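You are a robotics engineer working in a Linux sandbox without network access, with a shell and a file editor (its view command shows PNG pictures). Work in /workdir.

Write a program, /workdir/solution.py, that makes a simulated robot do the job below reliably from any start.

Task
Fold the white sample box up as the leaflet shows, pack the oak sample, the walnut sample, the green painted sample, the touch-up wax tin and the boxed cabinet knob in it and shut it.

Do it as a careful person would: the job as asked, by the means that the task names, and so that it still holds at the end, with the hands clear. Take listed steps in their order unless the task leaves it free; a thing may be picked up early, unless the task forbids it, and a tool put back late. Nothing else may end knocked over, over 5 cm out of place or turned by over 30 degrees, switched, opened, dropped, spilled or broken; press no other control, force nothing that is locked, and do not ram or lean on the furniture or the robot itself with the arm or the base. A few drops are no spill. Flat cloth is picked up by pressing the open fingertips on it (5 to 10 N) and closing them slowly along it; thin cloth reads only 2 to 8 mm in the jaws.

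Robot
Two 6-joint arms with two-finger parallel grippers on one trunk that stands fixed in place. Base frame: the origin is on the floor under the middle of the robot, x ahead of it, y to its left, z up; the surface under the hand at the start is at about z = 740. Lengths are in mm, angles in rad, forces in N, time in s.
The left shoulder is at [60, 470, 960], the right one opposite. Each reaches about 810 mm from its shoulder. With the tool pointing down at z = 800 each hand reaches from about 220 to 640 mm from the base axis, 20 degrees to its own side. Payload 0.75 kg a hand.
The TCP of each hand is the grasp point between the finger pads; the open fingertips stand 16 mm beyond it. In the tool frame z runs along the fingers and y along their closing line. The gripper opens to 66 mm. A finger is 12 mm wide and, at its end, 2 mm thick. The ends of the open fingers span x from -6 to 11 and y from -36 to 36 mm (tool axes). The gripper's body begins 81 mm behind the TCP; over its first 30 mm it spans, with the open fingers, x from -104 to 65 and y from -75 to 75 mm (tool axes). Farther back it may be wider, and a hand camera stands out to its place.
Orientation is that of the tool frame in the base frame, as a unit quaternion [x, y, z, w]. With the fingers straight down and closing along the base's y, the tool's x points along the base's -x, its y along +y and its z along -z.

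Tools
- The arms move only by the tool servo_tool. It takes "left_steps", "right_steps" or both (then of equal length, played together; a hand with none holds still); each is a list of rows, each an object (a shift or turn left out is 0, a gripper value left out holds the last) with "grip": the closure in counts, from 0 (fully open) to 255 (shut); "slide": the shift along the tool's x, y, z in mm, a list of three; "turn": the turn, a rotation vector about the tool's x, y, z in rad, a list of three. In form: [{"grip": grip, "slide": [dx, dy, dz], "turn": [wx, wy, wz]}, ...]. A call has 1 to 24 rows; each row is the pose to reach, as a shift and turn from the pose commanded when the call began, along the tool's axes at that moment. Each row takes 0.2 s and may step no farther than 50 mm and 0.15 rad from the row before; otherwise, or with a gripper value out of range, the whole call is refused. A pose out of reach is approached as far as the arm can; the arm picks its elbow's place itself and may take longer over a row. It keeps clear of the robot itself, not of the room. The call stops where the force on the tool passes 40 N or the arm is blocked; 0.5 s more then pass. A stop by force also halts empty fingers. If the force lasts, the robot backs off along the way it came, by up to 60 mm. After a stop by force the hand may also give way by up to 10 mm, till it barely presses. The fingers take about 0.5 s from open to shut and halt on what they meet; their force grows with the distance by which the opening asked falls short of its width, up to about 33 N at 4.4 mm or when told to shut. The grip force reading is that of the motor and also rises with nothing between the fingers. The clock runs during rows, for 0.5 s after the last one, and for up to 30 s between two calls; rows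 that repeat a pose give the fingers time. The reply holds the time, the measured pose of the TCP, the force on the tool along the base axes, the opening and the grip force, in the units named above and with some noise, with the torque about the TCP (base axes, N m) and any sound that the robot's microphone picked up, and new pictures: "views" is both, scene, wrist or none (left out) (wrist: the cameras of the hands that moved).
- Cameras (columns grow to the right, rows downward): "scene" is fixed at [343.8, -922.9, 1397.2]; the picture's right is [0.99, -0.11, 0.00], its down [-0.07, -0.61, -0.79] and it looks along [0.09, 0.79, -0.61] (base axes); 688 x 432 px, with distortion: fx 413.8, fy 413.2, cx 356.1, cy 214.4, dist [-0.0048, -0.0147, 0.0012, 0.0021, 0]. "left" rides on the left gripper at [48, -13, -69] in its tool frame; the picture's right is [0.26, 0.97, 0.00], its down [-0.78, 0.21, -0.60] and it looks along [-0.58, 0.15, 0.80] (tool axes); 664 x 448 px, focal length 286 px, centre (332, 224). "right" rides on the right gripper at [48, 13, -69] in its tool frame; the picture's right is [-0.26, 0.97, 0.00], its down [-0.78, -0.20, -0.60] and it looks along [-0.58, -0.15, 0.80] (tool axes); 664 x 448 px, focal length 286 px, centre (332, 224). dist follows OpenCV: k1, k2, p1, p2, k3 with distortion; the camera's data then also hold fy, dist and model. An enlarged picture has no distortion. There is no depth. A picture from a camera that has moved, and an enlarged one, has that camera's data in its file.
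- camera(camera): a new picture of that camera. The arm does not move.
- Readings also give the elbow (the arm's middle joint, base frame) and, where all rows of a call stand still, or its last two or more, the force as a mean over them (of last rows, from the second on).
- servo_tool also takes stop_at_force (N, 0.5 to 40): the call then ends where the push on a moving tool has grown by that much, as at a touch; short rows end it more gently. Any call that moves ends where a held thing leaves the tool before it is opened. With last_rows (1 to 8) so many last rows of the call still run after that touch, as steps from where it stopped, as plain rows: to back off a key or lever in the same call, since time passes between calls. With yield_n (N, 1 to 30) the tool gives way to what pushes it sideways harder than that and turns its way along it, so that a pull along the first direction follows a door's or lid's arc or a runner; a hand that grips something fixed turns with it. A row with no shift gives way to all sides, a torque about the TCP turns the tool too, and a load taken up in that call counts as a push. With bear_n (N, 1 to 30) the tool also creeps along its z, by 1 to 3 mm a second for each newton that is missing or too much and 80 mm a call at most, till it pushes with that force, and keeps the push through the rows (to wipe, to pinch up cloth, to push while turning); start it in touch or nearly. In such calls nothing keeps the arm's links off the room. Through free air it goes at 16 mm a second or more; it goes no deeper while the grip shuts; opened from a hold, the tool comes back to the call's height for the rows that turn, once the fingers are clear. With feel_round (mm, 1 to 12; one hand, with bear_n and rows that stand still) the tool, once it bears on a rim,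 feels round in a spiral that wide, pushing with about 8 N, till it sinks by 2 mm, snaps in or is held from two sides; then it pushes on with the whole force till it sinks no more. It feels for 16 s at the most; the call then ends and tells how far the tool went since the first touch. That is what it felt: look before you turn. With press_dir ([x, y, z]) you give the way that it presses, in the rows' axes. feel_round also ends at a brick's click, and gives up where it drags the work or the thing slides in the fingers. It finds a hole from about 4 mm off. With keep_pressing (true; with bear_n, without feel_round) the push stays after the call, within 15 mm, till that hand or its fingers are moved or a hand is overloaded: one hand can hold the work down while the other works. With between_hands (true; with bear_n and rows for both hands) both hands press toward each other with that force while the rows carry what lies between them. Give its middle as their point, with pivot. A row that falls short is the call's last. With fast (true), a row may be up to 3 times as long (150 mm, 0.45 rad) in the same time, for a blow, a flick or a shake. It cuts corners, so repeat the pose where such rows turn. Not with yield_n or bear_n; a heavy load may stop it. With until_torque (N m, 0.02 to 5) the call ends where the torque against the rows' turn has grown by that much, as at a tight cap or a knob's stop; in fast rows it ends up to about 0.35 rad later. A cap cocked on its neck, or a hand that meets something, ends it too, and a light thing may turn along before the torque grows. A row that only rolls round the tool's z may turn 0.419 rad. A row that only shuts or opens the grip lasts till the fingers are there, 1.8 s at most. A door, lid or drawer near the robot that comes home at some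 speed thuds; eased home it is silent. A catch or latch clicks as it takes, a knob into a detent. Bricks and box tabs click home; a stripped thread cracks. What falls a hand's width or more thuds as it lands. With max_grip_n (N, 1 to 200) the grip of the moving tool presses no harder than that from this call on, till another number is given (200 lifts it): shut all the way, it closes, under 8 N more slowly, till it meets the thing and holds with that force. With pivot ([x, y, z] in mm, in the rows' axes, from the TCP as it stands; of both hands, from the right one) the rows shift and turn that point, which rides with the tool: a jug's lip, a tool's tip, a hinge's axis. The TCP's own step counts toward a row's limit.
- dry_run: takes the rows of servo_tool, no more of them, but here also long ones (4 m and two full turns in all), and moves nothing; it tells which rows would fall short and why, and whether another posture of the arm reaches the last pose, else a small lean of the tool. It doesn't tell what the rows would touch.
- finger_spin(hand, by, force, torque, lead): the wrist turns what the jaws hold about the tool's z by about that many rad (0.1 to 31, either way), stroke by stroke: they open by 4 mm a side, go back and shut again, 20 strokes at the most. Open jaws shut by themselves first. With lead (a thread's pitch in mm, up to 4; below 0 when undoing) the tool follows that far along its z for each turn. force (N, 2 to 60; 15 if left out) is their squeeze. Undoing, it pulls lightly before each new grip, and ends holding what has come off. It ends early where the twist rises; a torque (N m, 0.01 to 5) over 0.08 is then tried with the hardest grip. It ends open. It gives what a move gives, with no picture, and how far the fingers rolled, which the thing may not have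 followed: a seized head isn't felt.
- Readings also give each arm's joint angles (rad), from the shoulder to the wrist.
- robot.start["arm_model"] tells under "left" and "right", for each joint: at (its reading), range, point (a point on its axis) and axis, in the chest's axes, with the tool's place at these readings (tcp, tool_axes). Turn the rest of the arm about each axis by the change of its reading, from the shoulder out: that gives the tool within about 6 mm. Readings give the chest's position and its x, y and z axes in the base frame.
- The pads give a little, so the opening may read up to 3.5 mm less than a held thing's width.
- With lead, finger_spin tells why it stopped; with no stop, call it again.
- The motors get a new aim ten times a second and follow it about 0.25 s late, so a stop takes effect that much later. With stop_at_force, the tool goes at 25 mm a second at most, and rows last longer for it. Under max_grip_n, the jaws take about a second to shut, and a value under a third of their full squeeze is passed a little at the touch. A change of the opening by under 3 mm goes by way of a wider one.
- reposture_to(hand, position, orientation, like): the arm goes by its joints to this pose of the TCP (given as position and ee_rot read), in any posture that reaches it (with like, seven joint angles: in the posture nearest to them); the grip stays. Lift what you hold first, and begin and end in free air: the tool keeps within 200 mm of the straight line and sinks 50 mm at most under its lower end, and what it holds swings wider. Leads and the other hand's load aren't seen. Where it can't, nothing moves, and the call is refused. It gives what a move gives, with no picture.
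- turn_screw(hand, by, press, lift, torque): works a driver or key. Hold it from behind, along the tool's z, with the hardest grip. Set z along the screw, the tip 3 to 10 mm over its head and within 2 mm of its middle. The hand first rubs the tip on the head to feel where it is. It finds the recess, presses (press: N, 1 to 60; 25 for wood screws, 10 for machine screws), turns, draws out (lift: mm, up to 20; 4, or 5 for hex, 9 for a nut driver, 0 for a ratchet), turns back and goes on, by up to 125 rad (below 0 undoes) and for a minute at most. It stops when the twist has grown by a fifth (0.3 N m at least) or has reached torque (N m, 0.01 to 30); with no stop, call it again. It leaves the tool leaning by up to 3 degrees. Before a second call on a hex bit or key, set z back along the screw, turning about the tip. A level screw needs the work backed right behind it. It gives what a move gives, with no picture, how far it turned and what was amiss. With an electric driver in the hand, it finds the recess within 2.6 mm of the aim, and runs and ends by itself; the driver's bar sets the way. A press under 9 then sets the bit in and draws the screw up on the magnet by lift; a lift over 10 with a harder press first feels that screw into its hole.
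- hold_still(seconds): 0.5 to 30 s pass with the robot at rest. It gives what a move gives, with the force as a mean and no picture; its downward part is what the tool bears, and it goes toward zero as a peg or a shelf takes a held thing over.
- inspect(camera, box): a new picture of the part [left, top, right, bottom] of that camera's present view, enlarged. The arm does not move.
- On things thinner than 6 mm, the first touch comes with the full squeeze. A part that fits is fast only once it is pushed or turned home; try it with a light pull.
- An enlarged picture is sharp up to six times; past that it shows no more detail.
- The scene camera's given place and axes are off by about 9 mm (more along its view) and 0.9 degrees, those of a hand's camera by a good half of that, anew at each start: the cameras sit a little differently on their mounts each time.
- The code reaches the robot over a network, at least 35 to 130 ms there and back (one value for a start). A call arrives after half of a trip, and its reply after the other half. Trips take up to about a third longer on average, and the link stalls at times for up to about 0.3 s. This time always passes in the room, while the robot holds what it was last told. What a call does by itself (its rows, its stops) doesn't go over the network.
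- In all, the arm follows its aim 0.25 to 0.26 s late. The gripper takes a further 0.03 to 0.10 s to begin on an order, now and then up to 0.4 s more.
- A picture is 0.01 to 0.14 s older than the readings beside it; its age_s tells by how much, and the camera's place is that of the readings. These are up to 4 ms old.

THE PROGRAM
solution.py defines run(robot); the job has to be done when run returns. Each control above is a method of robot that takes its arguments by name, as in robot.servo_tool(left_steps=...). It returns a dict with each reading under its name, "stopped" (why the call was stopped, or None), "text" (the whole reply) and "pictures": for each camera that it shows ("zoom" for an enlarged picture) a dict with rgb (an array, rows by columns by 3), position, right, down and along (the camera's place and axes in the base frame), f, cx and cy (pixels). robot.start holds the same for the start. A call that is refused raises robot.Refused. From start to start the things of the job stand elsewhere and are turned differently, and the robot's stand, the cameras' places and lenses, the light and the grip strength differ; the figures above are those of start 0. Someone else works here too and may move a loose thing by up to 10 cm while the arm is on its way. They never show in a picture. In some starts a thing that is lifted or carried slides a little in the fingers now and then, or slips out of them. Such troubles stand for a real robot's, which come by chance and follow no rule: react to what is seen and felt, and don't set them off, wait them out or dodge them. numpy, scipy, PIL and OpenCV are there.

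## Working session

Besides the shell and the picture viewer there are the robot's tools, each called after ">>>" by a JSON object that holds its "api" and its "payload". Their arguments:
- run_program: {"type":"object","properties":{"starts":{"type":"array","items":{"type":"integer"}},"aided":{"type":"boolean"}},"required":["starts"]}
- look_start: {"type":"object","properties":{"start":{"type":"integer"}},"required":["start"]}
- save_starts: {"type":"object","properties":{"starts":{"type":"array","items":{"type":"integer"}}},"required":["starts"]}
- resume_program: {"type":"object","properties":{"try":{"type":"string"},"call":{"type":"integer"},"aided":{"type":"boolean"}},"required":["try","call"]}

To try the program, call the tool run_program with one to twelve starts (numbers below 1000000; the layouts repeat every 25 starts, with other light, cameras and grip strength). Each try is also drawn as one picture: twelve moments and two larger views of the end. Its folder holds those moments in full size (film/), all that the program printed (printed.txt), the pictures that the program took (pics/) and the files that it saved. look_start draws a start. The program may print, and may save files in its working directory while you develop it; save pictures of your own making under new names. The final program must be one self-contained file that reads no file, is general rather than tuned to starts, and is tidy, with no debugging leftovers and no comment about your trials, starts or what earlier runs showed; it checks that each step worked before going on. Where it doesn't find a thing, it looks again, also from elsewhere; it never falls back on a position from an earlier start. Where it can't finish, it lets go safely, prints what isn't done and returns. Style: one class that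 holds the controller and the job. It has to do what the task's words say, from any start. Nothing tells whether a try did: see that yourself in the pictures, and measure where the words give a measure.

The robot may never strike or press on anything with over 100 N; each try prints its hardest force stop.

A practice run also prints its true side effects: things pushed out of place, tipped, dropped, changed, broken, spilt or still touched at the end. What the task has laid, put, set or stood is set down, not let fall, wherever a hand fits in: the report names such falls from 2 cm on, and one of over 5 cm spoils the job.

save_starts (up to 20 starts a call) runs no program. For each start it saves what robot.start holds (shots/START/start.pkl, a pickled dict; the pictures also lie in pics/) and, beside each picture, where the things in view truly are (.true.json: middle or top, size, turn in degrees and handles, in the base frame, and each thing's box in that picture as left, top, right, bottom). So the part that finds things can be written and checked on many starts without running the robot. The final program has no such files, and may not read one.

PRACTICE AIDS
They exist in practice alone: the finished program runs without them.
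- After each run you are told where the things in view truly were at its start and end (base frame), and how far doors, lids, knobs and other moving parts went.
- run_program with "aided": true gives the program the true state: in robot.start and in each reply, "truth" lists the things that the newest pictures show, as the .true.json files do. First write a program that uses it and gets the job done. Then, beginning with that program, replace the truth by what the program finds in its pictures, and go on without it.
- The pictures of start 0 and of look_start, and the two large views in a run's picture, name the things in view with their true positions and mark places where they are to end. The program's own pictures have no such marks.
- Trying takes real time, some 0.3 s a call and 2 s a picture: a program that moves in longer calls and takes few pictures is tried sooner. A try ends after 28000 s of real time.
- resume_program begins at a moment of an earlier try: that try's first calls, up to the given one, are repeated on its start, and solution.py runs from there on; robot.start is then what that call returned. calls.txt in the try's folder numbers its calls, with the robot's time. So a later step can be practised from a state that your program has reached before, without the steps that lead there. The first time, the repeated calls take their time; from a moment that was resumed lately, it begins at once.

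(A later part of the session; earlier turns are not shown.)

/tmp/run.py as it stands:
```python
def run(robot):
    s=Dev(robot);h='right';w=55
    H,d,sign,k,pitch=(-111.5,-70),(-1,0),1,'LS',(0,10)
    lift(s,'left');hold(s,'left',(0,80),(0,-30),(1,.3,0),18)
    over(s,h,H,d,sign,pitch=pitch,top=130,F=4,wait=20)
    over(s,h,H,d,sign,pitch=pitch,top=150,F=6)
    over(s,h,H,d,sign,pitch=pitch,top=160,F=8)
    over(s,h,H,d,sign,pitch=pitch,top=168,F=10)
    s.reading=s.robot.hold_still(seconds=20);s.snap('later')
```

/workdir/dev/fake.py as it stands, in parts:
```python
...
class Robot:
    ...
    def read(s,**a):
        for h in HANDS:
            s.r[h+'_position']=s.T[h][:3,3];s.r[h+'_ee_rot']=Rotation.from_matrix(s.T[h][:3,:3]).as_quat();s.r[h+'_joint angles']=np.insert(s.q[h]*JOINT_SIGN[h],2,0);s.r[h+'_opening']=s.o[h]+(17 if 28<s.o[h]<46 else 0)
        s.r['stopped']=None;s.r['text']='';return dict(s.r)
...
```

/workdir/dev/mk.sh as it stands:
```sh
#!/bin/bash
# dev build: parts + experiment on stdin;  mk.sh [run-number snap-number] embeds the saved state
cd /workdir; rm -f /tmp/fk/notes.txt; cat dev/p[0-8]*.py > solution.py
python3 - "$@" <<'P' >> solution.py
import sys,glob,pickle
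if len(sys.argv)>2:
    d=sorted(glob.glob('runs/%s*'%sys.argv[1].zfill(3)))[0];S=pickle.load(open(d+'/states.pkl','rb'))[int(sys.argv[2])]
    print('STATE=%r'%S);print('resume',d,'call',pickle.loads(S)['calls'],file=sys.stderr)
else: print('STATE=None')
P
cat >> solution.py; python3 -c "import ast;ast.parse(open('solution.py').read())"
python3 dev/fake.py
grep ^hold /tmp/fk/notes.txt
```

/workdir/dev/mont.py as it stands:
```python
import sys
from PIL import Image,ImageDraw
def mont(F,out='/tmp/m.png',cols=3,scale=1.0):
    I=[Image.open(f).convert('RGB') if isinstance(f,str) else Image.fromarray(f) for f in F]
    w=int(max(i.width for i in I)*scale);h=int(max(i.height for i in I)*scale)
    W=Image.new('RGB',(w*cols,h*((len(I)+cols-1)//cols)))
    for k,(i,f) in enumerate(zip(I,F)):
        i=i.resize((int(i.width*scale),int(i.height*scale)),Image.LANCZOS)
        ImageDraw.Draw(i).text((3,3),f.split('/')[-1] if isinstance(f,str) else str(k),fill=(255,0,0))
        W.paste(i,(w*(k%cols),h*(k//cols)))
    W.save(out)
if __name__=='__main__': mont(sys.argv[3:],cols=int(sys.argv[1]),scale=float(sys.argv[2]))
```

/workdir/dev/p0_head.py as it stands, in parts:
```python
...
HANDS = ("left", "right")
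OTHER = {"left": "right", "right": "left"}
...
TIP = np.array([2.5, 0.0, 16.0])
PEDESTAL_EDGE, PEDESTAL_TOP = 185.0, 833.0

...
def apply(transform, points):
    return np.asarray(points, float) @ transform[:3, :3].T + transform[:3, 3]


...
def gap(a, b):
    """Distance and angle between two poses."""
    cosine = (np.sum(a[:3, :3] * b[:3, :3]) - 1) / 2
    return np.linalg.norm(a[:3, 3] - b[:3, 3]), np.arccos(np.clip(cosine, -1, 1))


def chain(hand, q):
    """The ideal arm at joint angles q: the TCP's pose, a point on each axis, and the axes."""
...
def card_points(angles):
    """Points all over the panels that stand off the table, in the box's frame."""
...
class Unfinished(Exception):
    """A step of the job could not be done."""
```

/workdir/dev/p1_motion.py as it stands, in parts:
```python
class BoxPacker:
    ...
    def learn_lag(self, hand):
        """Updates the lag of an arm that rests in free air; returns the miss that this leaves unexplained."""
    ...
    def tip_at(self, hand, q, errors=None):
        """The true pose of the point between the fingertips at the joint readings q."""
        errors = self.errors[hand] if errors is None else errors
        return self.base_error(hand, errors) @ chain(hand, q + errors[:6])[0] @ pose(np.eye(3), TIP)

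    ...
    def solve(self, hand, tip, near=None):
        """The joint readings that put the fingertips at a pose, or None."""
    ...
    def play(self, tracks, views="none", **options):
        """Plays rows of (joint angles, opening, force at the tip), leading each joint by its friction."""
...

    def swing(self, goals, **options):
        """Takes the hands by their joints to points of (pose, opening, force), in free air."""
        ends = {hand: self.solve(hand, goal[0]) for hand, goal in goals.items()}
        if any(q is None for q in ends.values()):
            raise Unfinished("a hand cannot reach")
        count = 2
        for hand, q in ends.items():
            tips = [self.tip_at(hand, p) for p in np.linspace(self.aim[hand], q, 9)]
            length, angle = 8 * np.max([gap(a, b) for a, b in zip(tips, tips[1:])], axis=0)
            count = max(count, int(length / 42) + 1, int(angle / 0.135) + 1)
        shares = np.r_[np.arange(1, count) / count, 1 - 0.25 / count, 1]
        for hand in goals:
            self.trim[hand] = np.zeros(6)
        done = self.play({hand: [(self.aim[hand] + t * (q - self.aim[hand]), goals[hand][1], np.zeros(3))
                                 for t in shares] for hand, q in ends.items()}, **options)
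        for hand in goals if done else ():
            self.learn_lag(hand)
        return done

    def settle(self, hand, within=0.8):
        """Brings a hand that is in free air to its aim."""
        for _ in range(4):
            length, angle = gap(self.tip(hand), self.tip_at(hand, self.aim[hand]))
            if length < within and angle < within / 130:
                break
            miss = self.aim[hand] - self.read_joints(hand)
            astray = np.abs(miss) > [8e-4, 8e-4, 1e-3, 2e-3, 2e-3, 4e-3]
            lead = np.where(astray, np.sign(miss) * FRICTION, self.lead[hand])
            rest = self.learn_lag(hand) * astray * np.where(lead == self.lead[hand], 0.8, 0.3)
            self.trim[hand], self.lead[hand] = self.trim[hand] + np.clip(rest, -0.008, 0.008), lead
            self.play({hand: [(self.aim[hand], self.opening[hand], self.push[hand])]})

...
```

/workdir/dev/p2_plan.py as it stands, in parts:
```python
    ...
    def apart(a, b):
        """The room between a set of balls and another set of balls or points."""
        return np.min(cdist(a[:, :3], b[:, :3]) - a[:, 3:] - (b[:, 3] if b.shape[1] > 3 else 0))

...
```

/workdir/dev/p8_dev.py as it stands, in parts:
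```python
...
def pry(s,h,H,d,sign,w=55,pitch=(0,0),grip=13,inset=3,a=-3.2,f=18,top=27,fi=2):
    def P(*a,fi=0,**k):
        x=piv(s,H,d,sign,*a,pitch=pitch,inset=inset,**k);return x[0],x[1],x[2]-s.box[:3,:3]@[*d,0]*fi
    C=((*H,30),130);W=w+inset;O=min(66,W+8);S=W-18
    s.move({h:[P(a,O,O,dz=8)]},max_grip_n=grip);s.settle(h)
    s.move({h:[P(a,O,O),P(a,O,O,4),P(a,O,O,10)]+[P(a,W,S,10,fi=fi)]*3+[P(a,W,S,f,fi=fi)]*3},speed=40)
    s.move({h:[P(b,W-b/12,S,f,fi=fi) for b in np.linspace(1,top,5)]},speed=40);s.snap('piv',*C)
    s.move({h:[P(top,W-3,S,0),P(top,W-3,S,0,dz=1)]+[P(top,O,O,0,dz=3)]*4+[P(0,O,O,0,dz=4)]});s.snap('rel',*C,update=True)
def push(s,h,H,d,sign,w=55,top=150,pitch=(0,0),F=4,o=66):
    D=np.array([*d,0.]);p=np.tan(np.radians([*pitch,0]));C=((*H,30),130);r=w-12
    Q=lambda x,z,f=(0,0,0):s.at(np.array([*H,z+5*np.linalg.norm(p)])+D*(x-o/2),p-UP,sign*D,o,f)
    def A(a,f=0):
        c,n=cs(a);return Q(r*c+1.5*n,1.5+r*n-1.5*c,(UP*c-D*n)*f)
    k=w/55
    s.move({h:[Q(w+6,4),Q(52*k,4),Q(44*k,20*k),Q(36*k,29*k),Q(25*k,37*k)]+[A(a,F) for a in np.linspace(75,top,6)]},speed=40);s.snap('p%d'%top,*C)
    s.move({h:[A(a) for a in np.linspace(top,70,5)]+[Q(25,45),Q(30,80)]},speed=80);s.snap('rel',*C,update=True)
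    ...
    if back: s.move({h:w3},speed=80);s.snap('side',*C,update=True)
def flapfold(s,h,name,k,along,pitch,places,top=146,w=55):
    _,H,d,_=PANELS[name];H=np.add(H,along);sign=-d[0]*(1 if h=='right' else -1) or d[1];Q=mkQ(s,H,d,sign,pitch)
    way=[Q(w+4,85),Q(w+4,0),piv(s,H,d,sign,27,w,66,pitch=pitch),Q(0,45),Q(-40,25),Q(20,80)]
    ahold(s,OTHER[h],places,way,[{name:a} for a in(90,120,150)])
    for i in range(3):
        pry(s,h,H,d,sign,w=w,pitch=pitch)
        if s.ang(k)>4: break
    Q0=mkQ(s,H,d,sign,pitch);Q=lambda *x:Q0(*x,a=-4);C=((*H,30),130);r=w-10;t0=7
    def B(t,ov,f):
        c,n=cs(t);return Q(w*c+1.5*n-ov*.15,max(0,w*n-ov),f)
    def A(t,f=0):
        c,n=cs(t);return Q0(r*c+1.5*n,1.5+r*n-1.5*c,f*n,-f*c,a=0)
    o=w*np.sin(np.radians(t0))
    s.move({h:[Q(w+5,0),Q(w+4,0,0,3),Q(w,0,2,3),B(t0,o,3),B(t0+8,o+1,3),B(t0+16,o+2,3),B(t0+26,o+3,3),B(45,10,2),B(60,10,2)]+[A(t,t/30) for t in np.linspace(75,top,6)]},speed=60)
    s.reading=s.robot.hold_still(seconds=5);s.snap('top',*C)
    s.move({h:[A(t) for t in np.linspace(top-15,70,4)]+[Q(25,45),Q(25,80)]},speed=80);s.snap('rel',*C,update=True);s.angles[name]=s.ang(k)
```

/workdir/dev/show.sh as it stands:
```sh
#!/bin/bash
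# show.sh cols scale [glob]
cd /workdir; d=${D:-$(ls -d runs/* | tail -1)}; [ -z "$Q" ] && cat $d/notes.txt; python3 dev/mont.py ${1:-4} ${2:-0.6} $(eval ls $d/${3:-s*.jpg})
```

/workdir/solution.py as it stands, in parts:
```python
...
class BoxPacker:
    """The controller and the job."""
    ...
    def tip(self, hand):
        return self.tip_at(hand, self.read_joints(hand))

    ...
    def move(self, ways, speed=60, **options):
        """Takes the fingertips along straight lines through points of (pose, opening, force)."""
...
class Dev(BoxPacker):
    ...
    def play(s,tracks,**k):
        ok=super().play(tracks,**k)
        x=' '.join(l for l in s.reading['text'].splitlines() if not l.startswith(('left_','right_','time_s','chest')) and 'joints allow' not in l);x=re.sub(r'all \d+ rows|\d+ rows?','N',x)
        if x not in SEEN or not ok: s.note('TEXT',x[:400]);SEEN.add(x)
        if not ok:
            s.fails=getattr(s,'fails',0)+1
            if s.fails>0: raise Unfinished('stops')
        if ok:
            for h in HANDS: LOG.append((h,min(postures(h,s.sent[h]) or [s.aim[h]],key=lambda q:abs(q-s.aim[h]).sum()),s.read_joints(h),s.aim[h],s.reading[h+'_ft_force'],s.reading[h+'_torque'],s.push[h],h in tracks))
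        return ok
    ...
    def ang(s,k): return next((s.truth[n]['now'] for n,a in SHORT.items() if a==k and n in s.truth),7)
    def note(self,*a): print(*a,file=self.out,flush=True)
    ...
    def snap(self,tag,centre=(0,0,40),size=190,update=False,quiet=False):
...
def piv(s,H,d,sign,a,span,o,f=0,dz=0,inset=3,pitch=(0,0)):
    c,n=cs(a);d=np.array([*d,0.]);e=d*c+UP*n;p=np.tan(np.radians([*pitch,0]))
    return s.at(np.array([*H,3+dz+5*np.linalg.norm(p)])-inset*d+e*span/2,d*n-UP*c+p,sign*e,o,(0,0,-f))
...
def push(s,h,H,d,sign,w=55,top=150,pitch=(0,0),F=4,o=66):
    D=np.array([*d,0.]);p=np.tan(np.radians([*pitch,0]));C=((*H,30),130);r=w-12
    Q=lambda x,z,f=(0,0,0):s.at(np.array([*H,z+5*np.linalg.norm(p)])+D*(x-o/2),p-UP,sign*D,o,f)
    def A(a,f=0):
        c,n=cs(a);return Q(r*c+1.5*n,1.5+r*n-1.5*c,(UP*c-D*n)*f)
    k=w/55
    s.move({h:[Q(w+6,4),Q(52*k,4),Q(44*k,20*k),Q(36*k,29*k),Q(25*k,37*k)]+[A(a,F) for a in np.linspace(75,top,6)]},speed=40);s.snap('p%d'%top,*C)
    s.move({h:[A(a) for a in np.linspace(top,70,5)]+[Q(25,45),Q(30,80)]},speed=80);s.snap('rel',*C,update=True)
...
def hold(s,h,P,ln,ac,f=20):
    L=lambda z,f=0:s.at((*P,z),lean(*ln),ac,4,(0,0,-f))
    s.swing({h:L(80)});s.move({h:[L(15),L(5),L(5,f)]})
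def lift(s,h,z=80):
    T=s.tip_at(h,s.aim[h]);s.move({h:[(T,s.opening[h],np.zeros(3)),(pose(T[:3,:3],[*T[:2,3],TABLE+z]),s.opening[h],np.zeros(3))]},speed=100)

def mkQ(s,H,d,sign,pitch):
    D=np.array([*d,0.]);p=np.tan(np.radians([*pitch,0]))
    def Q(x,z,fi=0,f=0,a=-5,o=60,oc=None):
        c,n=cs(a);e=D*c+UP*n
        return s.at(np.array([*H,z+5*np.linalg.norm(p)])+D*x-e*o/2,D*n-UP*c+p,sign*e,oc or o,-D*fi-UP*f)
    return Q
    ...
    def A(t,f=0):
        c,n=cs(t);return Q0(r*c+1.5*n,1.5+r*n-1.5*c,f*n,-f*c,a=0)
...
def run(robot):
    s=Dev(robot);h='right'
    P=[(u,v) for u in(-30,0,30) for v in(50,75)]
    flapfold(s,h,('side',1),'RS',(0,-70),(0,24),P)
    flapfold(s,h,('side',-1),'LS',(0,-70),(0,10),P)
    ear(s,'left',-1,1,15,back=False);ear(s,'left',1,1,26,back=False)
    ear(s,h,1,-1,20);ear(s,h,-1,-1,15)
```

```bash
cd /workdir; python3 - <<'E'
p='dev/p1_motion.py';t=open(p).read()
a=t.index('    def swing(');b=t.index('    def settle(')
t=t[:a]+'''    def swing_joints(self, ends, openings, **options):
        """Takes the arms to these joint angles, in free air."""
        count = 2
        for hand, q in ends.items():
            tips = [self.tip_at(hand, p) for p in np.linspace(self.aim[hand], q, 9)]
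            length, angle = 8 * np.max([gap(a, b) for a, b in zip(tips, tips[1:])], axis=0)
            count = max(count, int(length / 42) + 1, int(angle / 0.135) + 1)
            self.trim[hand] = np.zeros(6)
        shares = np.r_[np.arange(1, count) / count, 1 - 0.25 / count, 1]
        done = self.play({hand: [(self.aim[hand] + t * (q - self.aim[hand]), openings[hand], np.zeros(3))
                                 for t in shares] for hand, q in ends.items()}, **options)
        for hand in ends if done else ():
            self.learn_lag(hand)
        return done

'''+t[b:]
open(p,'w').write(t)
open('dev/p2_plan.py','a').write('''    def route_room(self, route, card):
        """The least room that the arms have on the legs of a route."""
        least, now = np.inf, dict(self.aim)
        for leg in route:
            for t in np.linspace(0.1, 1, 10):
                balls = {h: self.balls(h, q + t * (leg.get(h, q) - q), self.opening[h]) for h, q in now.items()}
                least = min(least, self.apart(*balls.values()) - 8,
                            *(min(self.room(balls[h]), self.apart(balls[h], card)) for h in leg))
            now.update(leg)
        return least

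    def swing(self, goals, **options):
        """Takes the hands through free air to points of (pose, opening, force), one giving way if need be."""
        ends = {hand: self.solve(hand, goal[0]) for hand, goal in goals.items()}
        if any(q is None for q in ends.values()):
            raise Unfinished("a hand cannot reach")
        routes = [[ends]]
        for hand in ends:
            other, mine = OTHER[hand], {hand: ends[hand]}
            then = [{other: ends[other]}] if other in ends else []
            high = {hand: (self.aim[hand] + ends[hand]) / 2 + [0, -0.25, 0, 0, 0.2, 0]}
            routes += [[mine] + then, [high, mine] + then]
            if not self.push[other].any():
                routes += [[{other: REST[other]}, mine] + then, [{other: REST[other]}, high, mine] + then]
        card, best = apply(self.box, card_points(self.angles)), (-np.inf, None)
        for route in sorted(routes, key=len):
            room = self.route_room(route, card)
            if room > best[0] + 2:
                best = room, route
            if room > 10:
                break
        openings = {hand: goals[hand][1] if hand in goals else self.opening[hand] for hand in HANDS}
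        return all(self.swing_joints(leg, openings, **(options if leg is best[1][-1] else {})) for leg in best[1])

''')
p='dev/p0_head.py';t=open(p).read()
t=t.replace('PEDESTAL_EDGE,','REST = {"left": np.array([-0.45, -0.35, 2.0, 0, 1.3, 0]), "right": np.array([0.45, -0.35, 2.0, 0, 1.3, 0])}\nPEDESTAL_EDGE,',1)
open(p,'w').write(t);exec(t);print(chain('right',REST['right'])[0].round(2))
E
sed -n '/^STATE/,$p' solution.py | tail -n +2 | sed 's/(0,-70),(0,24)/(0,-75),(0,27)/'> /tmp/run.py; dev/mk.sh 29 1 < /tmp/run.py
```

```text
[[-8.80000e-01 -4.30000e-01  1.70000e-01  3.21270e+02]
 [-4.30000e-01  9.00000e-01  8.00000e-02 -3.43790e+02]
 [-1.90000e-01  0.00000e+00 -9.80000e-01  1.04245e+03]
 [ 0.00000e+00  0.00000e+00  0.00000e+00  1.00000e+00]]
fake ok
snap:hands/slab/low 6:13/9/22 8:7/77/122 11:19/84/30
hold left margin -7 score 41 (-30, 50) [ 0.2 -0.3 -1. ] [0.8 0.6 0. ]
hold left margin 11 score 40 (30, 75) [ 0.1 -0.4 -1. ] [1.  0.2 0. ]
hold right margin 25 score 38 (40, -75) [ 0.2  0.5 -1. ] [-1.   0.3  0. ]
hold right margin 0 score 40 (-40, -75) [ 0.3  0.1 -1. ] [-0.3  0.9  0. ]
hold left margin 23 score 40 (-40, 50) [ 0.2 -0.3 -1. ] [ 1.  -0.2  0. ]
hold left margin 21 score 38 (40, 75) [ 0.1 -0.4 -1. ] [1.  0.2 0. ]resume runs/029_start13 call 4
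```

>>> {"api": "resume_program", "payload": {"try": "029_start13", "call": 4, "aided": true}}

```text
start 13: the program ran to its end; ended at 177 s after 93 calls; force stops 0; side effects: sample box is still touched; picture: runs/038_start13/film.png
truly, at the start (base frame, mm): white sample box middle [402.0, -26.0, 741.0], turned 0.0 degrees; oak sample middle [318.0, -321.0, 749.0], turned 34.0 degrees; white sample box inside top [402.0, -24.0, 743.0], turned 0.0 degrees; walnut sample middle [674.0, -273.0, 749.0], turned -25.0 degrees; green painted sample middle [477.0, -297.0, 749.0], turned 20.0 degrees; touch-up wax tin middle [464.0, 543.0, 750.0], turned -27.0 degrees; boxed cabinet knob middle [399.0, 433.0, 752.0], turned 70.0 degrees; white sample box left front ear middle [263.0, -143.0, 741.0], turned to -0.0 degrees (shut 90.0, open 0.0); white sample box front wall middle [402.0, -145.0, 741.0], turned to -0.0 degrees (shut 90.0, open 0.0); white sample box wall top middle [402.0, -176.0, 741.0], turned to -0.0 degrees (shut 90.0, open 0.0); white sample box lid middle [402.0, 208.0, 741.0], turned to 0.0 degrees (shut 90.0, open 0.0); white sample box inner wall middle [402.0, -206.0, 741.0], turned to -0.0 degrees (shut 90.0, open 0.0); white sample box left lid wing middle [274.0, 211.0, 741.0], turned to 0.0 degrees (shut 90.0, open 0.0); white sample box left side middle [263.0, -26.0, 741.0], turned to 0.0 degrees (shut 90.0, open 0.0); white sample box back wall middle [402.0, 94.0, 741.0], turned to -0.0 degrees (shut 90.0, open 0.0); white sample box lid flap middle [402.0, 317.0, 741.0], turned to 0.0 degrees (shut 90.0, open 0.0)
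truly, at the end (base frame, mm): white sample box middle [412.0, -39.0, 741.0], turned -3.0 degrees; oak sample middle [318.0, -321.0, 749.0], turned 34.0 degrees; white sample box inside top [412.0, -38.0, 743.0], turned -3.0 degrees; walnut sample middle [674.0, -273.0, 749.0], turned -25.0 degrees; green painted sample middle [477.0, -297.0, 749.0], turned 20.0 degrees; touch-up wax tin middle [464.0, 543.0, 750.0], turned -27.0 degrees; boxed cabinet knob middle [399.0, 433.0, 752.0], turned 70.0 degrees; white sample box back wall middle [419.0, 80.0, 741.0], turned to 0.1 degrees (shut 90.0, open 0.0); white sample box right back ear middle [505.0, 46.0, 774.0], turned to 86.5 degrees (shut 90.0, open 0.0); white sample box left front ear middle [267.0, -149.0, 742.0], turned to 0.0 degrees (shut 90.0, open 0.0); white sample box left side middle [273.0, -31.0, 742.0], turned to 0.7 degrees (shut 90.0, open 0.0); white sample box left back ear middle [280.0, 86.0, 742.0], turned to 0.4 degrees (shut 90.0, open 0.0); white sample box right side middle [529.0, -46.0, 769.0], turned to 79.1 degrees (shut 90.0, open 0.0); white sample box front wall middle [405.0, -158.0, 742.0], turned to 0.0 degrees (shut 90.0, open 0.0); white sample box lid middle [425.0, 194.0, 742.0], turned to -0.1 degrees (shut 90.0, open 0.0); white sample box wall top middle [404.0, -189.0, 742.0], turned to 0.1 degrees (shut 90.0, open 0.0)
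truly, parts that move: white sample box left front ear turns from 90 (shut) to 0 (open) degrees: -0 at the start, -0 to -0 on the way, 0 at the end; white sample box front wall turns from 90 (shut) to 0 (open) degrees: -0 at the start, -0 to 0.4 on the way, 0 at the end; white sample box wall top turns from 90 (shut) to 0 (open) degrees: -0 at the start, -0.1 to 0.1 on the way, 0.1 at the end; white sample box lid turns from 90 (shut) to 0 (open) degrees: 0 at the start, -0.2 to 0 on the way, -0.1 at the end; white sample box inner wall turns from 90 (shut) to 0 (open) degrees: -0 at the start, -0.1 to -0 on the way, -0 at the end; white sample box left lid wing turns from 90 (shut) to 0 (open) degrees: 0 at the start, 0 to 0.1 on the way, 0.1 at the end; white sample box left side turns from 90 (shut) to 0 (open) degrees: 0 at the start, 0 to 0.7 on the way, 0.7 at the end; white sample box back wall turns from 90 (shut) to 0 (open) degrees: -0 at the start, -0 to 0.2 on the way, 0.1 at the end
```

```bash
cd /workdir; dev/show.sh 5 0.45 's01*.jpg' | grep -v ^hold
```

```text
TEXT 
2 piv t25 L [-34.8  52.    3.6] 2.7 R [130.6 -79.7  17.6] 50.2 | [[416, -34, 741], -1, 0] RS27
3 rel t28 L [-35.   52.1   3.7] 2.7 R [142.1 -74.   13.6] 66.0 | [[416, -34, 741], -1, 0] RS7
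4 top t37 L [-35.5  50.2   3.7] 2.7 R [ 43.  -73.5  34.8] 60.9 | [[410, -38, 741], -4, 0] RS135 RFE-2 RBE-2
5 rel t39 L [-35.4  50.2   3.7] 2.7 R [105.3 -75.3  83.4] 60.1 | [[410, -38, 741], -4, 0] RS78 RFE-1 RBE-1
6 piv t60 L [28.  77.8  3.6] 2.7 R [-128.6  -69.2   11.9] 38.7 | [[411, -39, 741], -4, 0] RS78 RBE-1
7 rel t62 L [28.  78.2  3.9] 2.7 R [-141.9  -67.9    9.3] 66.0 | [[412, -38, 741], -4, 0] RS78 RBE-1
8 piv t70 L [26.7 78.5  3.8] 2.7 R [-126.3  -67.6   12.7] 39.3 | [[412, -38, 741], -4, 0] RS78 RBE-1
9 rel t73 L [26.7 78.6  3.8] 2.7 R [-141.7  -69.     8. ] 66.0 | [[412, -38, 741], -4, 0] RS78 RBE-1
10 piv t80 L [26.8 78.6  3.8] 2.7 R [-126.6  -70.4   12.5] 39.1 | [[412, -38, 741], -4, 0] RS78 RBE-1
11 rel t83 L [26.8 78.7  3.8] 2.7 R [-142.4  -69.3    8.1] 65.5 | [[412, -38, 741], -4, 0] RS78 RBE-1
12 top t92 L [27.1 78.5  3.9] 2.7 R [-34.1 -75.2  27.1] 59.7 | [[413, -39, 741], -3, 0] RS78 RBE-1
13 rel t94 L [27.1 78.5  3.9] 2.7 R [-107.6  -70.    83. ] 59.7 | [[413, -39, 741], -3, 0] RS78 RBE-1
14 ear t112 L [-60.4  41.4   8.1] 60.3 R [ 37.3 -76.6   3.7] 2.7 | [[413, -39, 741], -3, 0] RS78 RFE-1
15 rel t114 L [-40.  114.9  72.7] 60.3 R [ 37.3 -76.5   3.7] 2.5 | [[413, -39, 741], -3, 0] RS78 RFE-1 RBE-1
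16 ear t129 L [56.2 48.6  7.9] 60.3 R [-41.8 -77.    4.8] 3.4 | [[412, -39, 741], -3, 0] RS69 RFE-1 RBE151
17 rel t131 L [ 38.4 115.8  71.2] 60.3 R [-41.9 -76.9   4.8] 3.4 | [[412, -39, 741], -3, 0] RS70 RBE86
18 ear t147 L [-44.   51.8   3.9] 3.1 R [ 56.6 -48.3   9.8] 59.8 | [[412, -39, 741], -3, 0] RS69 RFE152 RBE86
19 rel t150 L [-44.   51.8   3.8] 3.1 R [  38.8 -114.8   73.1] 59.8 | [[412, -39, 741], -3, 0] RS69 RFE87 RBE86
20 side t153 L [-43.7  51.9   3.8] 3.1 R [102.3 -71.6  77.2] 59.8 | [[412, -39, 741], -3, 0] RS79 RFE82 RBE86
21 ear t171 L [-2.2 76.4  3.3] 3.0 R [-58.5 -43.1   8.4] 59.8 | [[412, -39, 741], -3, 0] RS79 RBE86
22 rel t173 L [-2.2 76.3  3.3] 3.0 R [ -40.  -114.9   74. ] 59.8 | [[412, -39, 741], -3, 0] RS79 RFE82 RBE86
23 side t177 L [-2.1 77.   3.4] 3.0 R [-101.9  -69.1   80. ] 59.8 | [[412, -39, 741], -3, 0] RS79 RBE86
```

```bash
cd /workdir; cat > /tmp/k3.py <<'E'
import sys,pickle,glob,numpy as np,runpy
G=runpy.run_path('/workdir/solution.py');globals().update(G)
for n in sys.argv[1:]:
    d=glob.glob('/workdir/runs/%s*'%n.zfill(3))[0];L=pickle.load(open(d+'/log.pkl','rb'));S=pickle.load(open(d+'/states.pkl','rb'))
    s=BoxPacker.__new__(BoxPacker);s.__dict__.update(pickle.loads(S[min(S)+3]))
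    print(n)
    for h,qc,q,aim,F,Tq,push,moved in L:
        if moved and h=='right' and push[2]<-17:
            T=np.linalg.inv(s.box)@s.tip_at(h,q);A=np.linalg.inv(s.box)@s.tip_at(h,aim)
            print(T[:3,3],'aim',A[:3,3],'tilt %.1f aim %.1f'%(np.degrees(np.arcsin(T[2,1])),np.degrees(np.arcsin(A[2,1]))),'miss',(q-aim)*1000,F)
E
python3 /tmp/k3.py 34 38
```

```text
34
[153.9 -55.7   3.9] aim [152.3 -53.5   3.6] tilt 2.9 aim 3.2 miss [-3.7 -5.   8.7 -1.7 -6.2 -6.4] [10.2, 2.6, 11.5]
[146.6 -61.4  17.1] aim [148.2 -53.8  17.9] tilt -24.9 aim -27.0 miss [-14.3  -7.3   4.5  15.8  36.9  -2.4] [14.4, 4.9, 11.1]
[-138.5  -71.1    2.1] aim [-137.5  -70.     2.3] tilt -3.0 aim -3.2 miss [ 0.6 -0.6  1.3  1.9  4.9 -5.2] [-6.4, -4.0, 19.3]
[-132.9  -71.1   16. ] aim [-133.3  -70.    16.5] tilt 26.0 aim 27.0 miss [  2.7  -7.8  11.9  -7.5 -17.1  -8.5] [-14.2, -11.7, 26.0]
38
[152.  -61.3   4.2] aim [151.5 -59.8   3.9] tilt 2.9 aim 3.2 miss [-0.3 -6.9 11.4 -6.  -7.9 -1.3] [10.2, 1.4, 9.4]
[145.  -65.   17.6] aim [147.4 -60.1  18.2] tilt -25.3 aim -27.0 miss [-9.6 -6.3  6.8  4.7 25.9  9. ] [14.9, 4.7, 8.6]
[-140.3  -69.6    1.7] aim [-137.5  -70.     2.3] tilt -3.0 aim -3.2 miss [ 5.9  1.4 -0.8  1.3  4.5  0.6] [-6.6, -1.6, 15.9]
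[-128.6  -69.2   11.9] aim [-133.3  -70.    16.5] tilt 25.5 aim 27.0 miss [ -0.4   2.8   5.   -6.7 -33.6   2.7] [-7.7, -4.6, 14.3]
[-138.7  -69.2    1.9] aim [-135.5  -71.1    2.3] tilt -2.9 aim -3.2 miss [ 7.1  3.  -5.3  5.2  6.4 -4.1] [-6.3, 0.7, 18.0]
[-124.4  -68.7   12.7] aim [-131.4  -71.1   16.5] tilt 25.7 aim 27.0 miss [ -5.2   6.6  -4.1  -0.3 -28.   -6.5] [-6.9, -1.5, 14.4]
[-138.8  -72.1    2.2] aim [-135.5  -71.1    2.3] tilt -2.8 aim -3.2 miss [ 4.4 -0.6 -0.7  4.4 13.3 -6.7] [-7.6, -2.4, 18.8]
[-124.6  -71.4   12.5] aim [-131.4  -71.1   16.5] tilt 25.7 aim 27.0 miss [ -7.7   2.7   4.7  -2.9 -29.9  -5.8] [-7.3, -5.0, 18.0]
```

```bash
cd /workdir; dev/mk.sh 29 1 <<'E'
def run(robot):
    s=Dev(robot);h='right';w=55
    lift(s,'left');lift(s,'right');B0=s.box
    H,d,sign,k=(-111.5,-60),(-1,0),1,'LS';C=((*H,30),130)
    s.swing({h:mkQ(s,H,d,sign,(0,8))(59,60)});hold(s,'left',(20,70),(0,-30),(1,.3,0),14)
    for rep in range(2):
     for pitch in(0,10,24):
      L=[]
      for grip,inset,slow in((13,3,0),(13,3,1),(8,3,0),(8,7,1),(13,7,0),(20,7,1)):
        def P(*a,fi=0,**k):
            x=piv(s,H,d,sign,*a,pitch=(0,pitch),inset=inset,**k);return x[0],x[1],x[2]-s.box[:3,:3]@[*d,0]*fi
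        W=w+inset;O=66;S=W-18;a=-3.2;fi=2;f=18
        s.move({h:[P(a,O,O,dz=8)]},max_grip_n=grip);s.settle(h)
        s.move({h:[P(a,O,O),P(a,O,O,4),P(a,O,O,10)]+[P(a,W,S,10,fi=fi)]*3+[P(a,W,S,f,fi=fi)]*3},speed=40)
        o=s.reading['right_opening'];T=np.linalg.inv(s.box)@s.tip(h);A=apply(T,[0,sign*o/2,0]);g=s.reading['right_finger_force']
        s.move({h:[P(b,W-b/12,S,f,fi=fi) for b in (np.linspace(-2,10,9) if slow else (1,10))]},speed=40);s.snap('piv',*C,quiet=True,update=True)
        s.note(pitch,grip,inset,slow,'out',A[::2],o,g,'->',s.reading['right_opening'],s.ang(k))
        s.move({h:[P(10,W,S,0)]+[P(10,O,O,0,dz=3)]*4+[P(0,64,66,dz=12),P(-5,24,66,dz=12),P(-5,24,66,dz=5),P(-5,24,66,6,dz=5),P(-5,24,66,dz=15)]});s.snap('rel',*C,update=True,quiet=True)
E
sed -i 's/if s.fails>0/if s.fails>5/' solution.py
```

```text
fake ok
snap:hands/slab/low resume runs/029_start13 call 4
```

>>> {"api": "resume_program", "payload": {"try": "029_start13", "call": 4, "aided": true}}

```text
start 13: the program ran to its end; ended at 400 s after 331 calls; force stops 1, the hardest at 40 N; side effects: sample box is still touched; picture: runs/039_start13/film.png
truly, at the start (base frame, mm): white sample box middle [402.0, -26.0, 741.0], turned 0.0 degrees; oak sample middle [318.0, -321.0, 749.0], turned 34.0 degrees; white sample box inside top [402.0, -24.0, 743.0], turned 0.0 degrees; walnut sample middle [674.0, -273.0, 749.0], turned -25.0 degrees; green painted sample middle [477.0, -297.0, 749.0], turned 20.0 degrees; touch-up wax tin middle [464.0, 543.0, 750.0], turned -27.0 degrees; boxed cabinet knob middle [399.0, 433.0, 752.0], turned 70.0 degrees; white sample box left front ear middle [263.0, -143.0, 741.0], turned to -0.0 degrees (shut 90.0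, open 0.0); white sample box front wall middle [402.0, -145.0, 741.0], turned to -0.0 degrees (shut 90.0, open 0.0); white sample box wall top middle [402.0, -176.0, 741.0], turned to -0.0 degrees (shut 90.0, open 0.0); white sample box lid middle [402.0, 208.0, 741.0], turned to 0.0 degrees (shut 90.0, open 0.0); white sample box inner wall middle [402.0, -206.0, 741.0], turned to -0.0 degrees (shut 90.0, open 0.0); white sample box left lid wing middle [274.0, 211.0, 741.0], turned to 0.0 degrees (shut 90.0, open 0.0); white sample box left side middle [263.0, -26.0, 741.0], turned to 0.0 degrees (shut 90.0, open 0.0); white sample box back wall middle [402.0, 94.0, 741.0], turned to -0.0 degrees (shut 90.0, open 0.0); white sample box lid flap middle [402.0, 317.0, 741.0], turned to 0.0 degrees (shut 90.0, open 0.0)
truly, at the end (base frame, mm): white sample box middle [550.0, 30.0, 741.0], turned 3.0 degrees; oak sample middle [318.0, -321.0, 749.0], turned 34.0 degrees; walnut sample middle [674.0, -273.0, 749.0], turned -25.0 degrees; green painted sample middle [477.0, -297.0, 749.0], turned 20.0 degrees; touch-up wax tin middle [464.0, 543.0, 750.0], turned -27.0 degrees; boxed cabinet knob middle [399.0, 433.0, 752.0], turned 70.0 degrees; white sample box left side middle [411.0, 23.0, 741.0], turned to -0.0 degrees (shut 90.0, open 0.0); white sample box left front ear middle [417.0, -94.0, 742.0], turned to 0.7 degrees (shut 90.0, open 0.0); white sample box left back ear middle [405.0, 140.0, 742.0], turned to 0.3 degrees (shut 90.0, open 0.0); white sample box front wall middle [556.0, -89.0, 742.0], turned to 0.1 degrees (shut 90.0, open 0.0); white sample box back wall middle [544.0, 149.0, 741.0], turned to 0.0 degrees (shut 90.0, open 0.0); white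 sample box wall top middle [557.0, -120.0, 742.0], turned to -0.1 degrees (shut 90.0, open 0.0); white sample box inner wall middle [559.0, -150.0, 742.0], turned to -0.1 degrees (shut 90.0, open 0.0); white sample box left lid wing middle [410.0, 260.0, 742.0], turned to 0.2 degrees (shut 90.0, open 0.0); white sample box lid middle [538.0, 263.0, 741.0], turned to -0.0 degrees (shut 90.0, open 0.0); white sample box right side middle [689.0, 37.0, 742.0], turned to 0.1 degrees (shut 90.0, open 0.0)
truly, parts that move: white sample box left front ear turns from 90 (shut) to 0 (open) degrees: -0 at the start, -0 to 1.1 on the way, 0.7 at the end; white sample box front wall turns from 90 (shut) to 0 (open) degrees: -0 at the start, -0 to 0.5 on the way, 0.1 at the end; white sample box wall top turns from 90 (shut) to 0 (open) degrees: -0 at the start, -0.1 to -0 on the way, -0.1 at the end; white sample box lid turns from 90 (shut) to 0 (open) degrees: 0 at the start, -0.2 to 0 on the way, -0 at the end; white sample box inner wall turns from 90 (shut) to 0 (open) degrees: -0 at the start, -0.1 to -0 on the way, -0.1 at the end; white sample box left lid wing turns from 90 (shut) to 0 (open) degrees: 0 at the start, 0 to 0.2 on the way, 0.2 at the end; white sample box left side turns from 90 (shut) to 0 (open) degrees: 0 at the start, 0 to 13.7 on the way, -0 at the end; white sample box back wall turns from 90 (shut) to 0 (open) degrees: -0 at the start, -0 to 0.1 on the way, 0 at the end
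```

```bash
cd /workdir; cat $(ls -d runs/* | tail -1)/notes.txt
```

```text
TEXT 
0 13 3 0 out [-165.4   -0.1] 49.9 8.1 -> 49.6 12.7
0 13 3 1 out [-165.4    0.1] 49.9 12.4 -> 49.8 12.7
0 8 3 0 out [-172.3   -0.1] 58.0 6.3 -> 39.3 0.0
0 8 7 1 out [-165.5   -0.1] 54.9 7.6 -> 54.4 13.2
0 13 7 0 out [-165.2   -0.1] 52.6 10.9 -> 52.6 12.6
TEXT stops so far: 1, the hardest at 40 N stopped in row 3 (right hand): the force on the tool passed its limit at 40 N (the readings are from after the stop); the commanded pose is now the measured one
TEXT stops so far: 1, the hardest at 40 N
0 20 7 1 out [-163.2   -0. ] 50.2 19.6 -> 50.1 12.7
10 13 3 0 out [-165.8    1.2] 51.6 11.3 -> 51.4 12.4
10 13 3 1 out [-165.3    1.3] 50.2 12.9 -> 50.2 12.5
10 8 3 0 out [-174.4    1.1] 62.1 4.8 -> 40.2 0.1
10 8 7 1 out [-166.2    1. ] 56.2 6.7 -> 55.8 13.3
10 13 7 0 out [-166.     1.1] 57.1 11.3 -> 56.5 13.7
10 20 7 1 out [-162.3    1. ] 49.9 19.7 -> 49.9 12.6
24 13 3 0 out [-166.4    2.8] 50.9 11.7 -> 50.7 11.5
24 13 3 1 out [-164.6    2.8] 52.0 11.0 -> 52.0 12.1
24 8 3 0 out [-170.7    2.9] 57.1 6.6 -> 40.6 0.0
24 8 7 1 out [-166.1    2.6] 56.2 7.3 -> 55.8 12.5
24 13 7 0 out [-166.7    2.9] 55.4 10.7 -> 54.8 12.4
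24 20 7 1 out [-161.8    2.9] 48.1 13.3 -> 48.1 12.2
0 13 3 0 out [-163.8   -0.1] 49.9 11.6 -> 49.8 12.5
0 13 3 1 out [-164.7   -0.2] 50.1 11.7 -> 49.9 12.6
0 8 3 0 out [-171.6   -0.2] 58.5 5.6 -> 43.4 0.0
0 8 7 1 out [-166.    -0.1] 55.6 5.3 -> 54.8 12.9
0 13 7 0 out [-165.1    0. ] 54.8 12.1 -> 54.4 12.6
0 20 7 1 out [-161.3   -0. ] 49.9 19.4 -> 43.0 0.0
10 13 3 0 out [-164.4    1.2] 50.2 12.3 -> 50.2 12.3
10 13 3 1 out [-165.7    1.1] 49.6 13.0 -> 49.6 12.6
10 8 3 0 out [-165.8    1. ] 52.4 6.9 -> 52.2 12.4
10 8 7 1 out [-165.8    0.9] 53.9 6.1 -> 53.5 12.4
10 13 7 0 out [-165.1    1.1] 53.1 10.4 -> 52.6 12.4
10 20 7 1 out [-161.9    1. ] 48.8 16.6 -> 48.6 12.3
24 13 3 0 out [-166.7    2.8] 52.6 12.3 -> 52.6 12.1
24 13 3 1 out [-166.3    2.7] 52.0 11.4 -> 52.0 12.5
24 8 3 0 out [-167.3    2.6] 55.0 5.2 -> 52.8 11.6
24 8 7 1 out [-168.2    2.6] 60.6 4.8 -> 58.0 13.1
24 13 7 0 out [-165.9    2.5] 52.8 11.6 -> 52.6 12.3
24 20 7 1 out [-162.3    2.5] 47.4 9.9 -> 43.6 0.0
```

```bash
cd /workdir; ls runs/039_start13/film | tr '\n' ' '; python3 dev/mont.py 2 1 shots/13/pics/000_scene.png $(ls runs/039_start13/film/* | tail -3)
python3 - <<'E'
p='dev/p8_dev.py';t=open(p).read()
t=t[:t.index('def pry')]+'''def pry(s,h,H,d,sign,w=55,pitch=(0,0),grip=11,inset=7,a=-3.2,f=17,top=28,fi=2):
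    def P(*a,fi=0,out=0,**k):
        x=piv(s,H,d,sign,*a,pitch=pitch,inset=inset-out,**k);return x[0],x[1],x[2]-s.box[:3,:3]@[*d,0]*fi
    C=((*H,30),130);W=w+inset;S=W-20
    s.move({h:[P(a,W,W,dz=8,out=5)]},max_grip_n=grip);s.settle(h)
    s.move({h:[P(a,W,W,out=5),P(a,W,W,3,out=5),P(a,W,W,3,out=5),P(a,W,W,3,fi=2.5,out=1)]+[P(a,W,W,3,fi=4.5,out=-1)]*2+[P(a,W,W,10,fi=3),P(a,W,W,f,fi=fi)]+[P(a,W,S,f,fi=fi)]*4},speed=40);s.snap('grip',*C)
    s.move({h:[P(b,W-2-b/12,S,f,fi=fi,out=2) for b in np.r_[-2.4,-1.6,-.5,1,3,np.linspace(6,top,7)]]},speed=40);s.snap('piv',*C)
    s.move({h:[P(top,W-3,S,0),P(top,W-3,S,0,dz=1)]+[P(top,66,66,0,dz=3)]*4+[P(0,66,66,0,dz=4,out=3)]});s.snap('rel',*C,update=True)
'''+t[t.index('def push('):]
t=t.replace("[A(t,t/30) for t in np.linspace(75,top,6)]","[A(t,t/25) for t in np.linspace(75,top,6)]").replace("places,top=146","places,top=152")
open(p,'w').write(t)
E
dev/mk.sh 29 1 < /tmp/run.py
```

```text
00_0s.png 01_24s.png 02_47s.png 03_63s.png 04_86s.png 05_111s.png 06_142s.png 07_180s.png 08_224s.png 09_264s.png 10_330s.png 11_400s.png fake ok
snap:hands/slab/low 8:7/9/22 10:7/77/122 13:19/84/30
hold left margin -7 score 41 (-30, 50) [ 0.2 -0.3 -1. ] [0.8 0.6 0. ]
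hold left margin 11 score 40 (30, 75) [ 0.1 -0.4 -1. ] [1.  0.2 0. ]
hold right margin 25 score 38 (40, -75) [ 0.2  0.5 -1. ] [-1.   0.3  0. ]
hold right margin 0 score 40 (-40, -75) [ 0.3  0.1 -1. ] [-0.3  0.9  0. ]
hold left margin 23 score 40 (-40, 50) [ 0.2 -0.3 -1. ] [ 1.  -0.2  0. ]
hold left margin 21 score 38 (40, 75) [ 0.1 -0.4 -1. ] [1.  0.2 0. ]resume runs/029_start13 call 4
```

View /tmp/m.png

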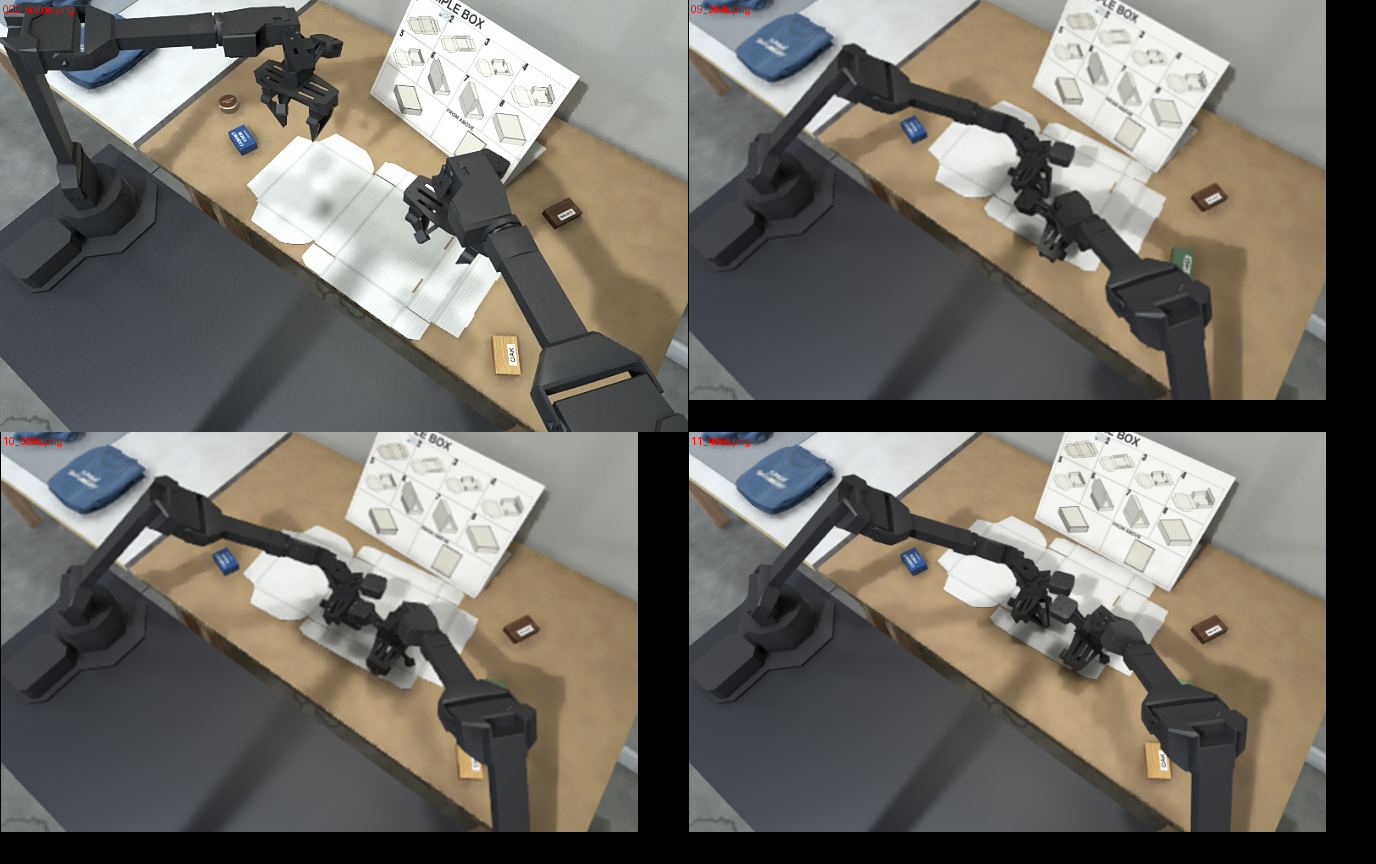

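>>> {"api": "resume_program", "payload": {"try": "029_start13", "call": 4, "aided": true}}

```text
start 13: the program ran to its end; ended at 168 s after 78 calls; force stops 0; side effects: sample box is still touched; picture: runs/040_start13/film.png
truly, at the start (base frame, mm): white sample box middle [402.0, -26.0, 741.0], turned 0.0 degrees; oak sample middle [318.0, -321.0, 749.0], turned 34.0 degrees; white sample box inside top [402.0, -24.0, 743.0], turned 0.0 degrees; walnut sample middle [674.0, -273.0, 749.0], turned -25.0 degrees; green painted sample middle [477.0, -297.0, 749.0], turned 20.0 degrees; touch-up wax tin middle [464.0, 543.0, 750.0], turned -27.0 degrees; boxed cabinet knob middle [399.0, 433.0, 752.0], turned 70.0 degrees; white sample box left front ear middle [263.0, -143.0, 741.0], turned to -0.0 degrees (shut 90.0, open 0.0); white sample box front wall middle [402.0, -145.0, 741.0], turned to -0.0 degrees (shut 90.0, open 0.0); white sample box wall top middle [402.0, -176.0, 741.0], turned to -0.0 degrees (shut 90.0, open 0.0); white sample box lid middle [402.0, 208.0, 741.0], turned to 0.0 degrees (shut 90.0, open 0.0); white sample box inner wall middle [402.0, -206.0, 741.0], turned to -0.0 degrees (shut 90.0, open 0.0); white sample box left lid wing middle [274.0, 211.0, 741.0], turned to 0.0 degrees (shut 90.0, open 0.0); white sample box left side middle [263.0, -26.0, 741.0], turned to 0.0 degrees (shut 90.0, open 0.0); white sample box back wall middle [402.0, 94.0, 741.0], turned to -0.0 degrees (shut 90.0, open 0.0); white sample box lid flap middle [402.0, 317.0, 741.0], turned to 0.0 degrees (shut 90.0, open 0.0)
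truly, at the end (base frame, mm): white sample box middle [419.0, -37.0, 741.0], turned 0.0 degrees; oak sample middle [318.0, -321.0, 749.0], turned 34.0 degrees; white sample box inside top [419.0, -35.0, 743.0], turned 0.0 degrees; walnut sample middle [674.0, -273.0, 749.0], turned -25.0 degrees; green painted sample middle [477.0, -297.0, 749.0], turned 20.0 degrees; touch-up wax tin middle [464.0, 543.0, 750.0], turned -27.0 degrees; boxed cabinet knob middle [399.0, 433.0, 752.0], turned 70.0 degrees; white sample box back wall middle [420.0, 82.0, 741.0], turned to 0.1 degrees (shut 90.0, open 0.0); white sample box left front ear middle [334.0, -124.0, 771.0], turned to 91.9 degrees (shut 90.0, open 0.0); white sample box left back ear middle [335.0, 50.0, 771.0], turned to 93.4 degrees (shut 90.0, open 0.0); white sample box right back ear middle [506.0, 52.0, 773.0], turned to 86.4 degrees (shut 90.0, open 0.0); white sample box left side middle [305.0, -36.0, 769.0], turned to 85.1 degrees (shut 90.0, open 0.0); white sample box right side middle [535.0, -38.0, 769.0], turned to 81.9 degrees (shut 90.0, open 0.0); white sample box front wall middle [418.0, -156.0, 742.0], turned to -0.0 degrees (shut 90.0, open 0.0); white sample box lid middle [421.0, 196.0, 742.0], turned to -0.1 degrees (shut 90.0, open 0.0); white sample box wall top middle [418.0, -187.0, 742.0], turned to 0.0 degrees (shut 90.0, open 0.0)
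truly, parts that move: white sample box left front ear turns from 90 (shut) to 0 (open) degrees: -0 at the start, -27.3 to 162.4 on the way, 91.9 at the end; white sample box front wall turns from 90 (shut) to 0 (open) degrees: -0 at the start, -0 to 0.1 on the way, -0 at the end; white sample box wall top turns from 90 (shut) to 0 (open) degrees: -0 at the start, -0 to -0 on the way, 0 at the end; white sample box lid turns from 90 (shut) to 0 (open) degrees: 0 at the start, -0.3 to 0 on the way, -0.1 at the end; white sample box inner wall turns from 90 (shut) to 0 (open) degrees: -0 at the start, -0 to -0 on the way, -0 at the end; white sample box left lid wing turns from 90 (shut) to 0 (open) degrees: 0 at the start, 0 to 0.1 on the way, 0.1 at the end; white sample box left side turns from 90 (shut) to 0 (open) degrees: 0 at the start, 0 to 146.2 on the way, 85.1 at the end; white sample box back wall turns from 90 (shut) to 0 (open) degrees: -0 at the start, -0 to 0.2 on the way, 0.1 at the end
```

```bash
cd /workdir; grep -v ^hold $(ls -d runs/* | tail -1)/notes.txt
```

```text
TEXT 
2 grip t28 L [-34.1  52.2   3.9] 2.7 R [137.5 -76.2   4.2] 53.9 | [[418, -33, 741], 0, 0] 
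3 piv t31 L [-35.6  51.5   3.8] 2.7 R [129.8 -80.4  17.9] 51.8 | [[416, -35, 741], -1, 0] RS29
4 rel t34 L [-35.7  51.6   3.8] 2.7 R [142.2 -74.4  14.9] 66.0 | [[416, -35, 741], -1, 0] RS8
5 top t43 L [-35.7  50.5   3.7] 2.7 R [ 42.7 -72.6  31.4] 61.3 | [[412, -38, 741], -3, 0] RS140 RFE-11 RBE-11
6 rel t46 L [-35.7  50.5   3.7] 2.7 R [106.3 -75.7  84.2] 60.4 | [[412, -38, 741], -3, 0] RS81
7 grip t70 L [28.2 77.3  3.8] 2.7 R [-135.4  -71.6    2.3] 51.8 | [[414, -38, 741], -2, 0] RS81
8 piv t73 L [28.4 77.5  3.8] 2.7 R [-131.1  -71.4   16.7] 51.4 | [[415, -38, 741], -2, 0] LS30 RS81
9 rel t75 L [28.2 77.4  3.9] 2.7 R [-139.7  -68.8    9.3] 65.5 | [[415, -38, 741], -2, 0] LS9 RS81
10 top t85 L [29.3 78.7  3.8] 2.7 R [-34.8 -71.3  29.6] 61.0 | [[419, -36, 741], -1, 0] LS146 RS81 LFE-27 LBE-27
11 rel t87 L [29.1 78.7  3.7] 2.7 R [-105.5  -70.2   84.5] 60.4 | [[419, -36, 741], -1, 0] LS84 RS81 LFE-10 LBE-10
12 ear t104 L [-59.3  42.9   8.5] 60.0 R [ 38.8 -78.9   3.2] 1.1 | [[419, -36, 741], -1, 0] LS74 RS81 LFE-10 LBE163
13 rel t107 L [-40.8 115.5  72.8] 60.0 R [ 38.8 -78.9   3.2] 1.1 | [[419, -36, 741], -1, 0] LS74 RS81 LBE93
14 ear t122 L [56.2 49.7  8. ] 60.0 R [-40.7 -76.    4.8] 1.8 | [[418, -36, 741], -1, 0] LS74 RS70 LFE-10 LBE93 RBE151
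15 rel t125 L [ 38.4 116.6  71. ] 60.0 R [-40.7 -75.9   4.8] 1.8 | [[418, -35, 741], 0, 0] LS74 LFE-10 LBE93 RBE86
16 ear t139 L [-2.2 76.4  5. ] 3.1 R [ 58.3 -48.2  10.2] 60.1 | [[418, -36, 741], 0, 0] LS74 RS71 RFE154 LBE93 RBE86
17 rel t142 L [-2.2 76.3  5. ] 3.1 R [  40.  -115.7   73.1] 60.1 | [[418, -36, 741], 0, 0] LS74 RS70 RFE88 LBE93 RBE86
18 side t145 L [-2.4 76.7  4.9] 3.1 R [103.7 -70.5  80.2] 60.1 | [[418, -36, 741], 0, 0] LS74 RS81 RFE83 LBE93 RBE86
19 ear t162 L [-2.5 76.7  3.2] 2.7 R [-55.7 -43.    8.7] 60.1 | [[419, -37, 741], 0, 0] LS75 RS81 LFE162 LBE93 RBE86
20 rel t164 L [-2.3 76.5  3.2] 2.7 R [ -39.3 -114.8   74.4] 60.1 | [[419, -37, 741], 0, 0] LS75 LFE93 RFE83 LBE93 RBE86
21 side t168 L [-3.1 77.2  3.1] 2.7 R [-101.4  -69.7   80.4] 60.1 | [[419, -37, 741], 0, 0] LS85 RS81 LFE91 LBE93 RBE86
```

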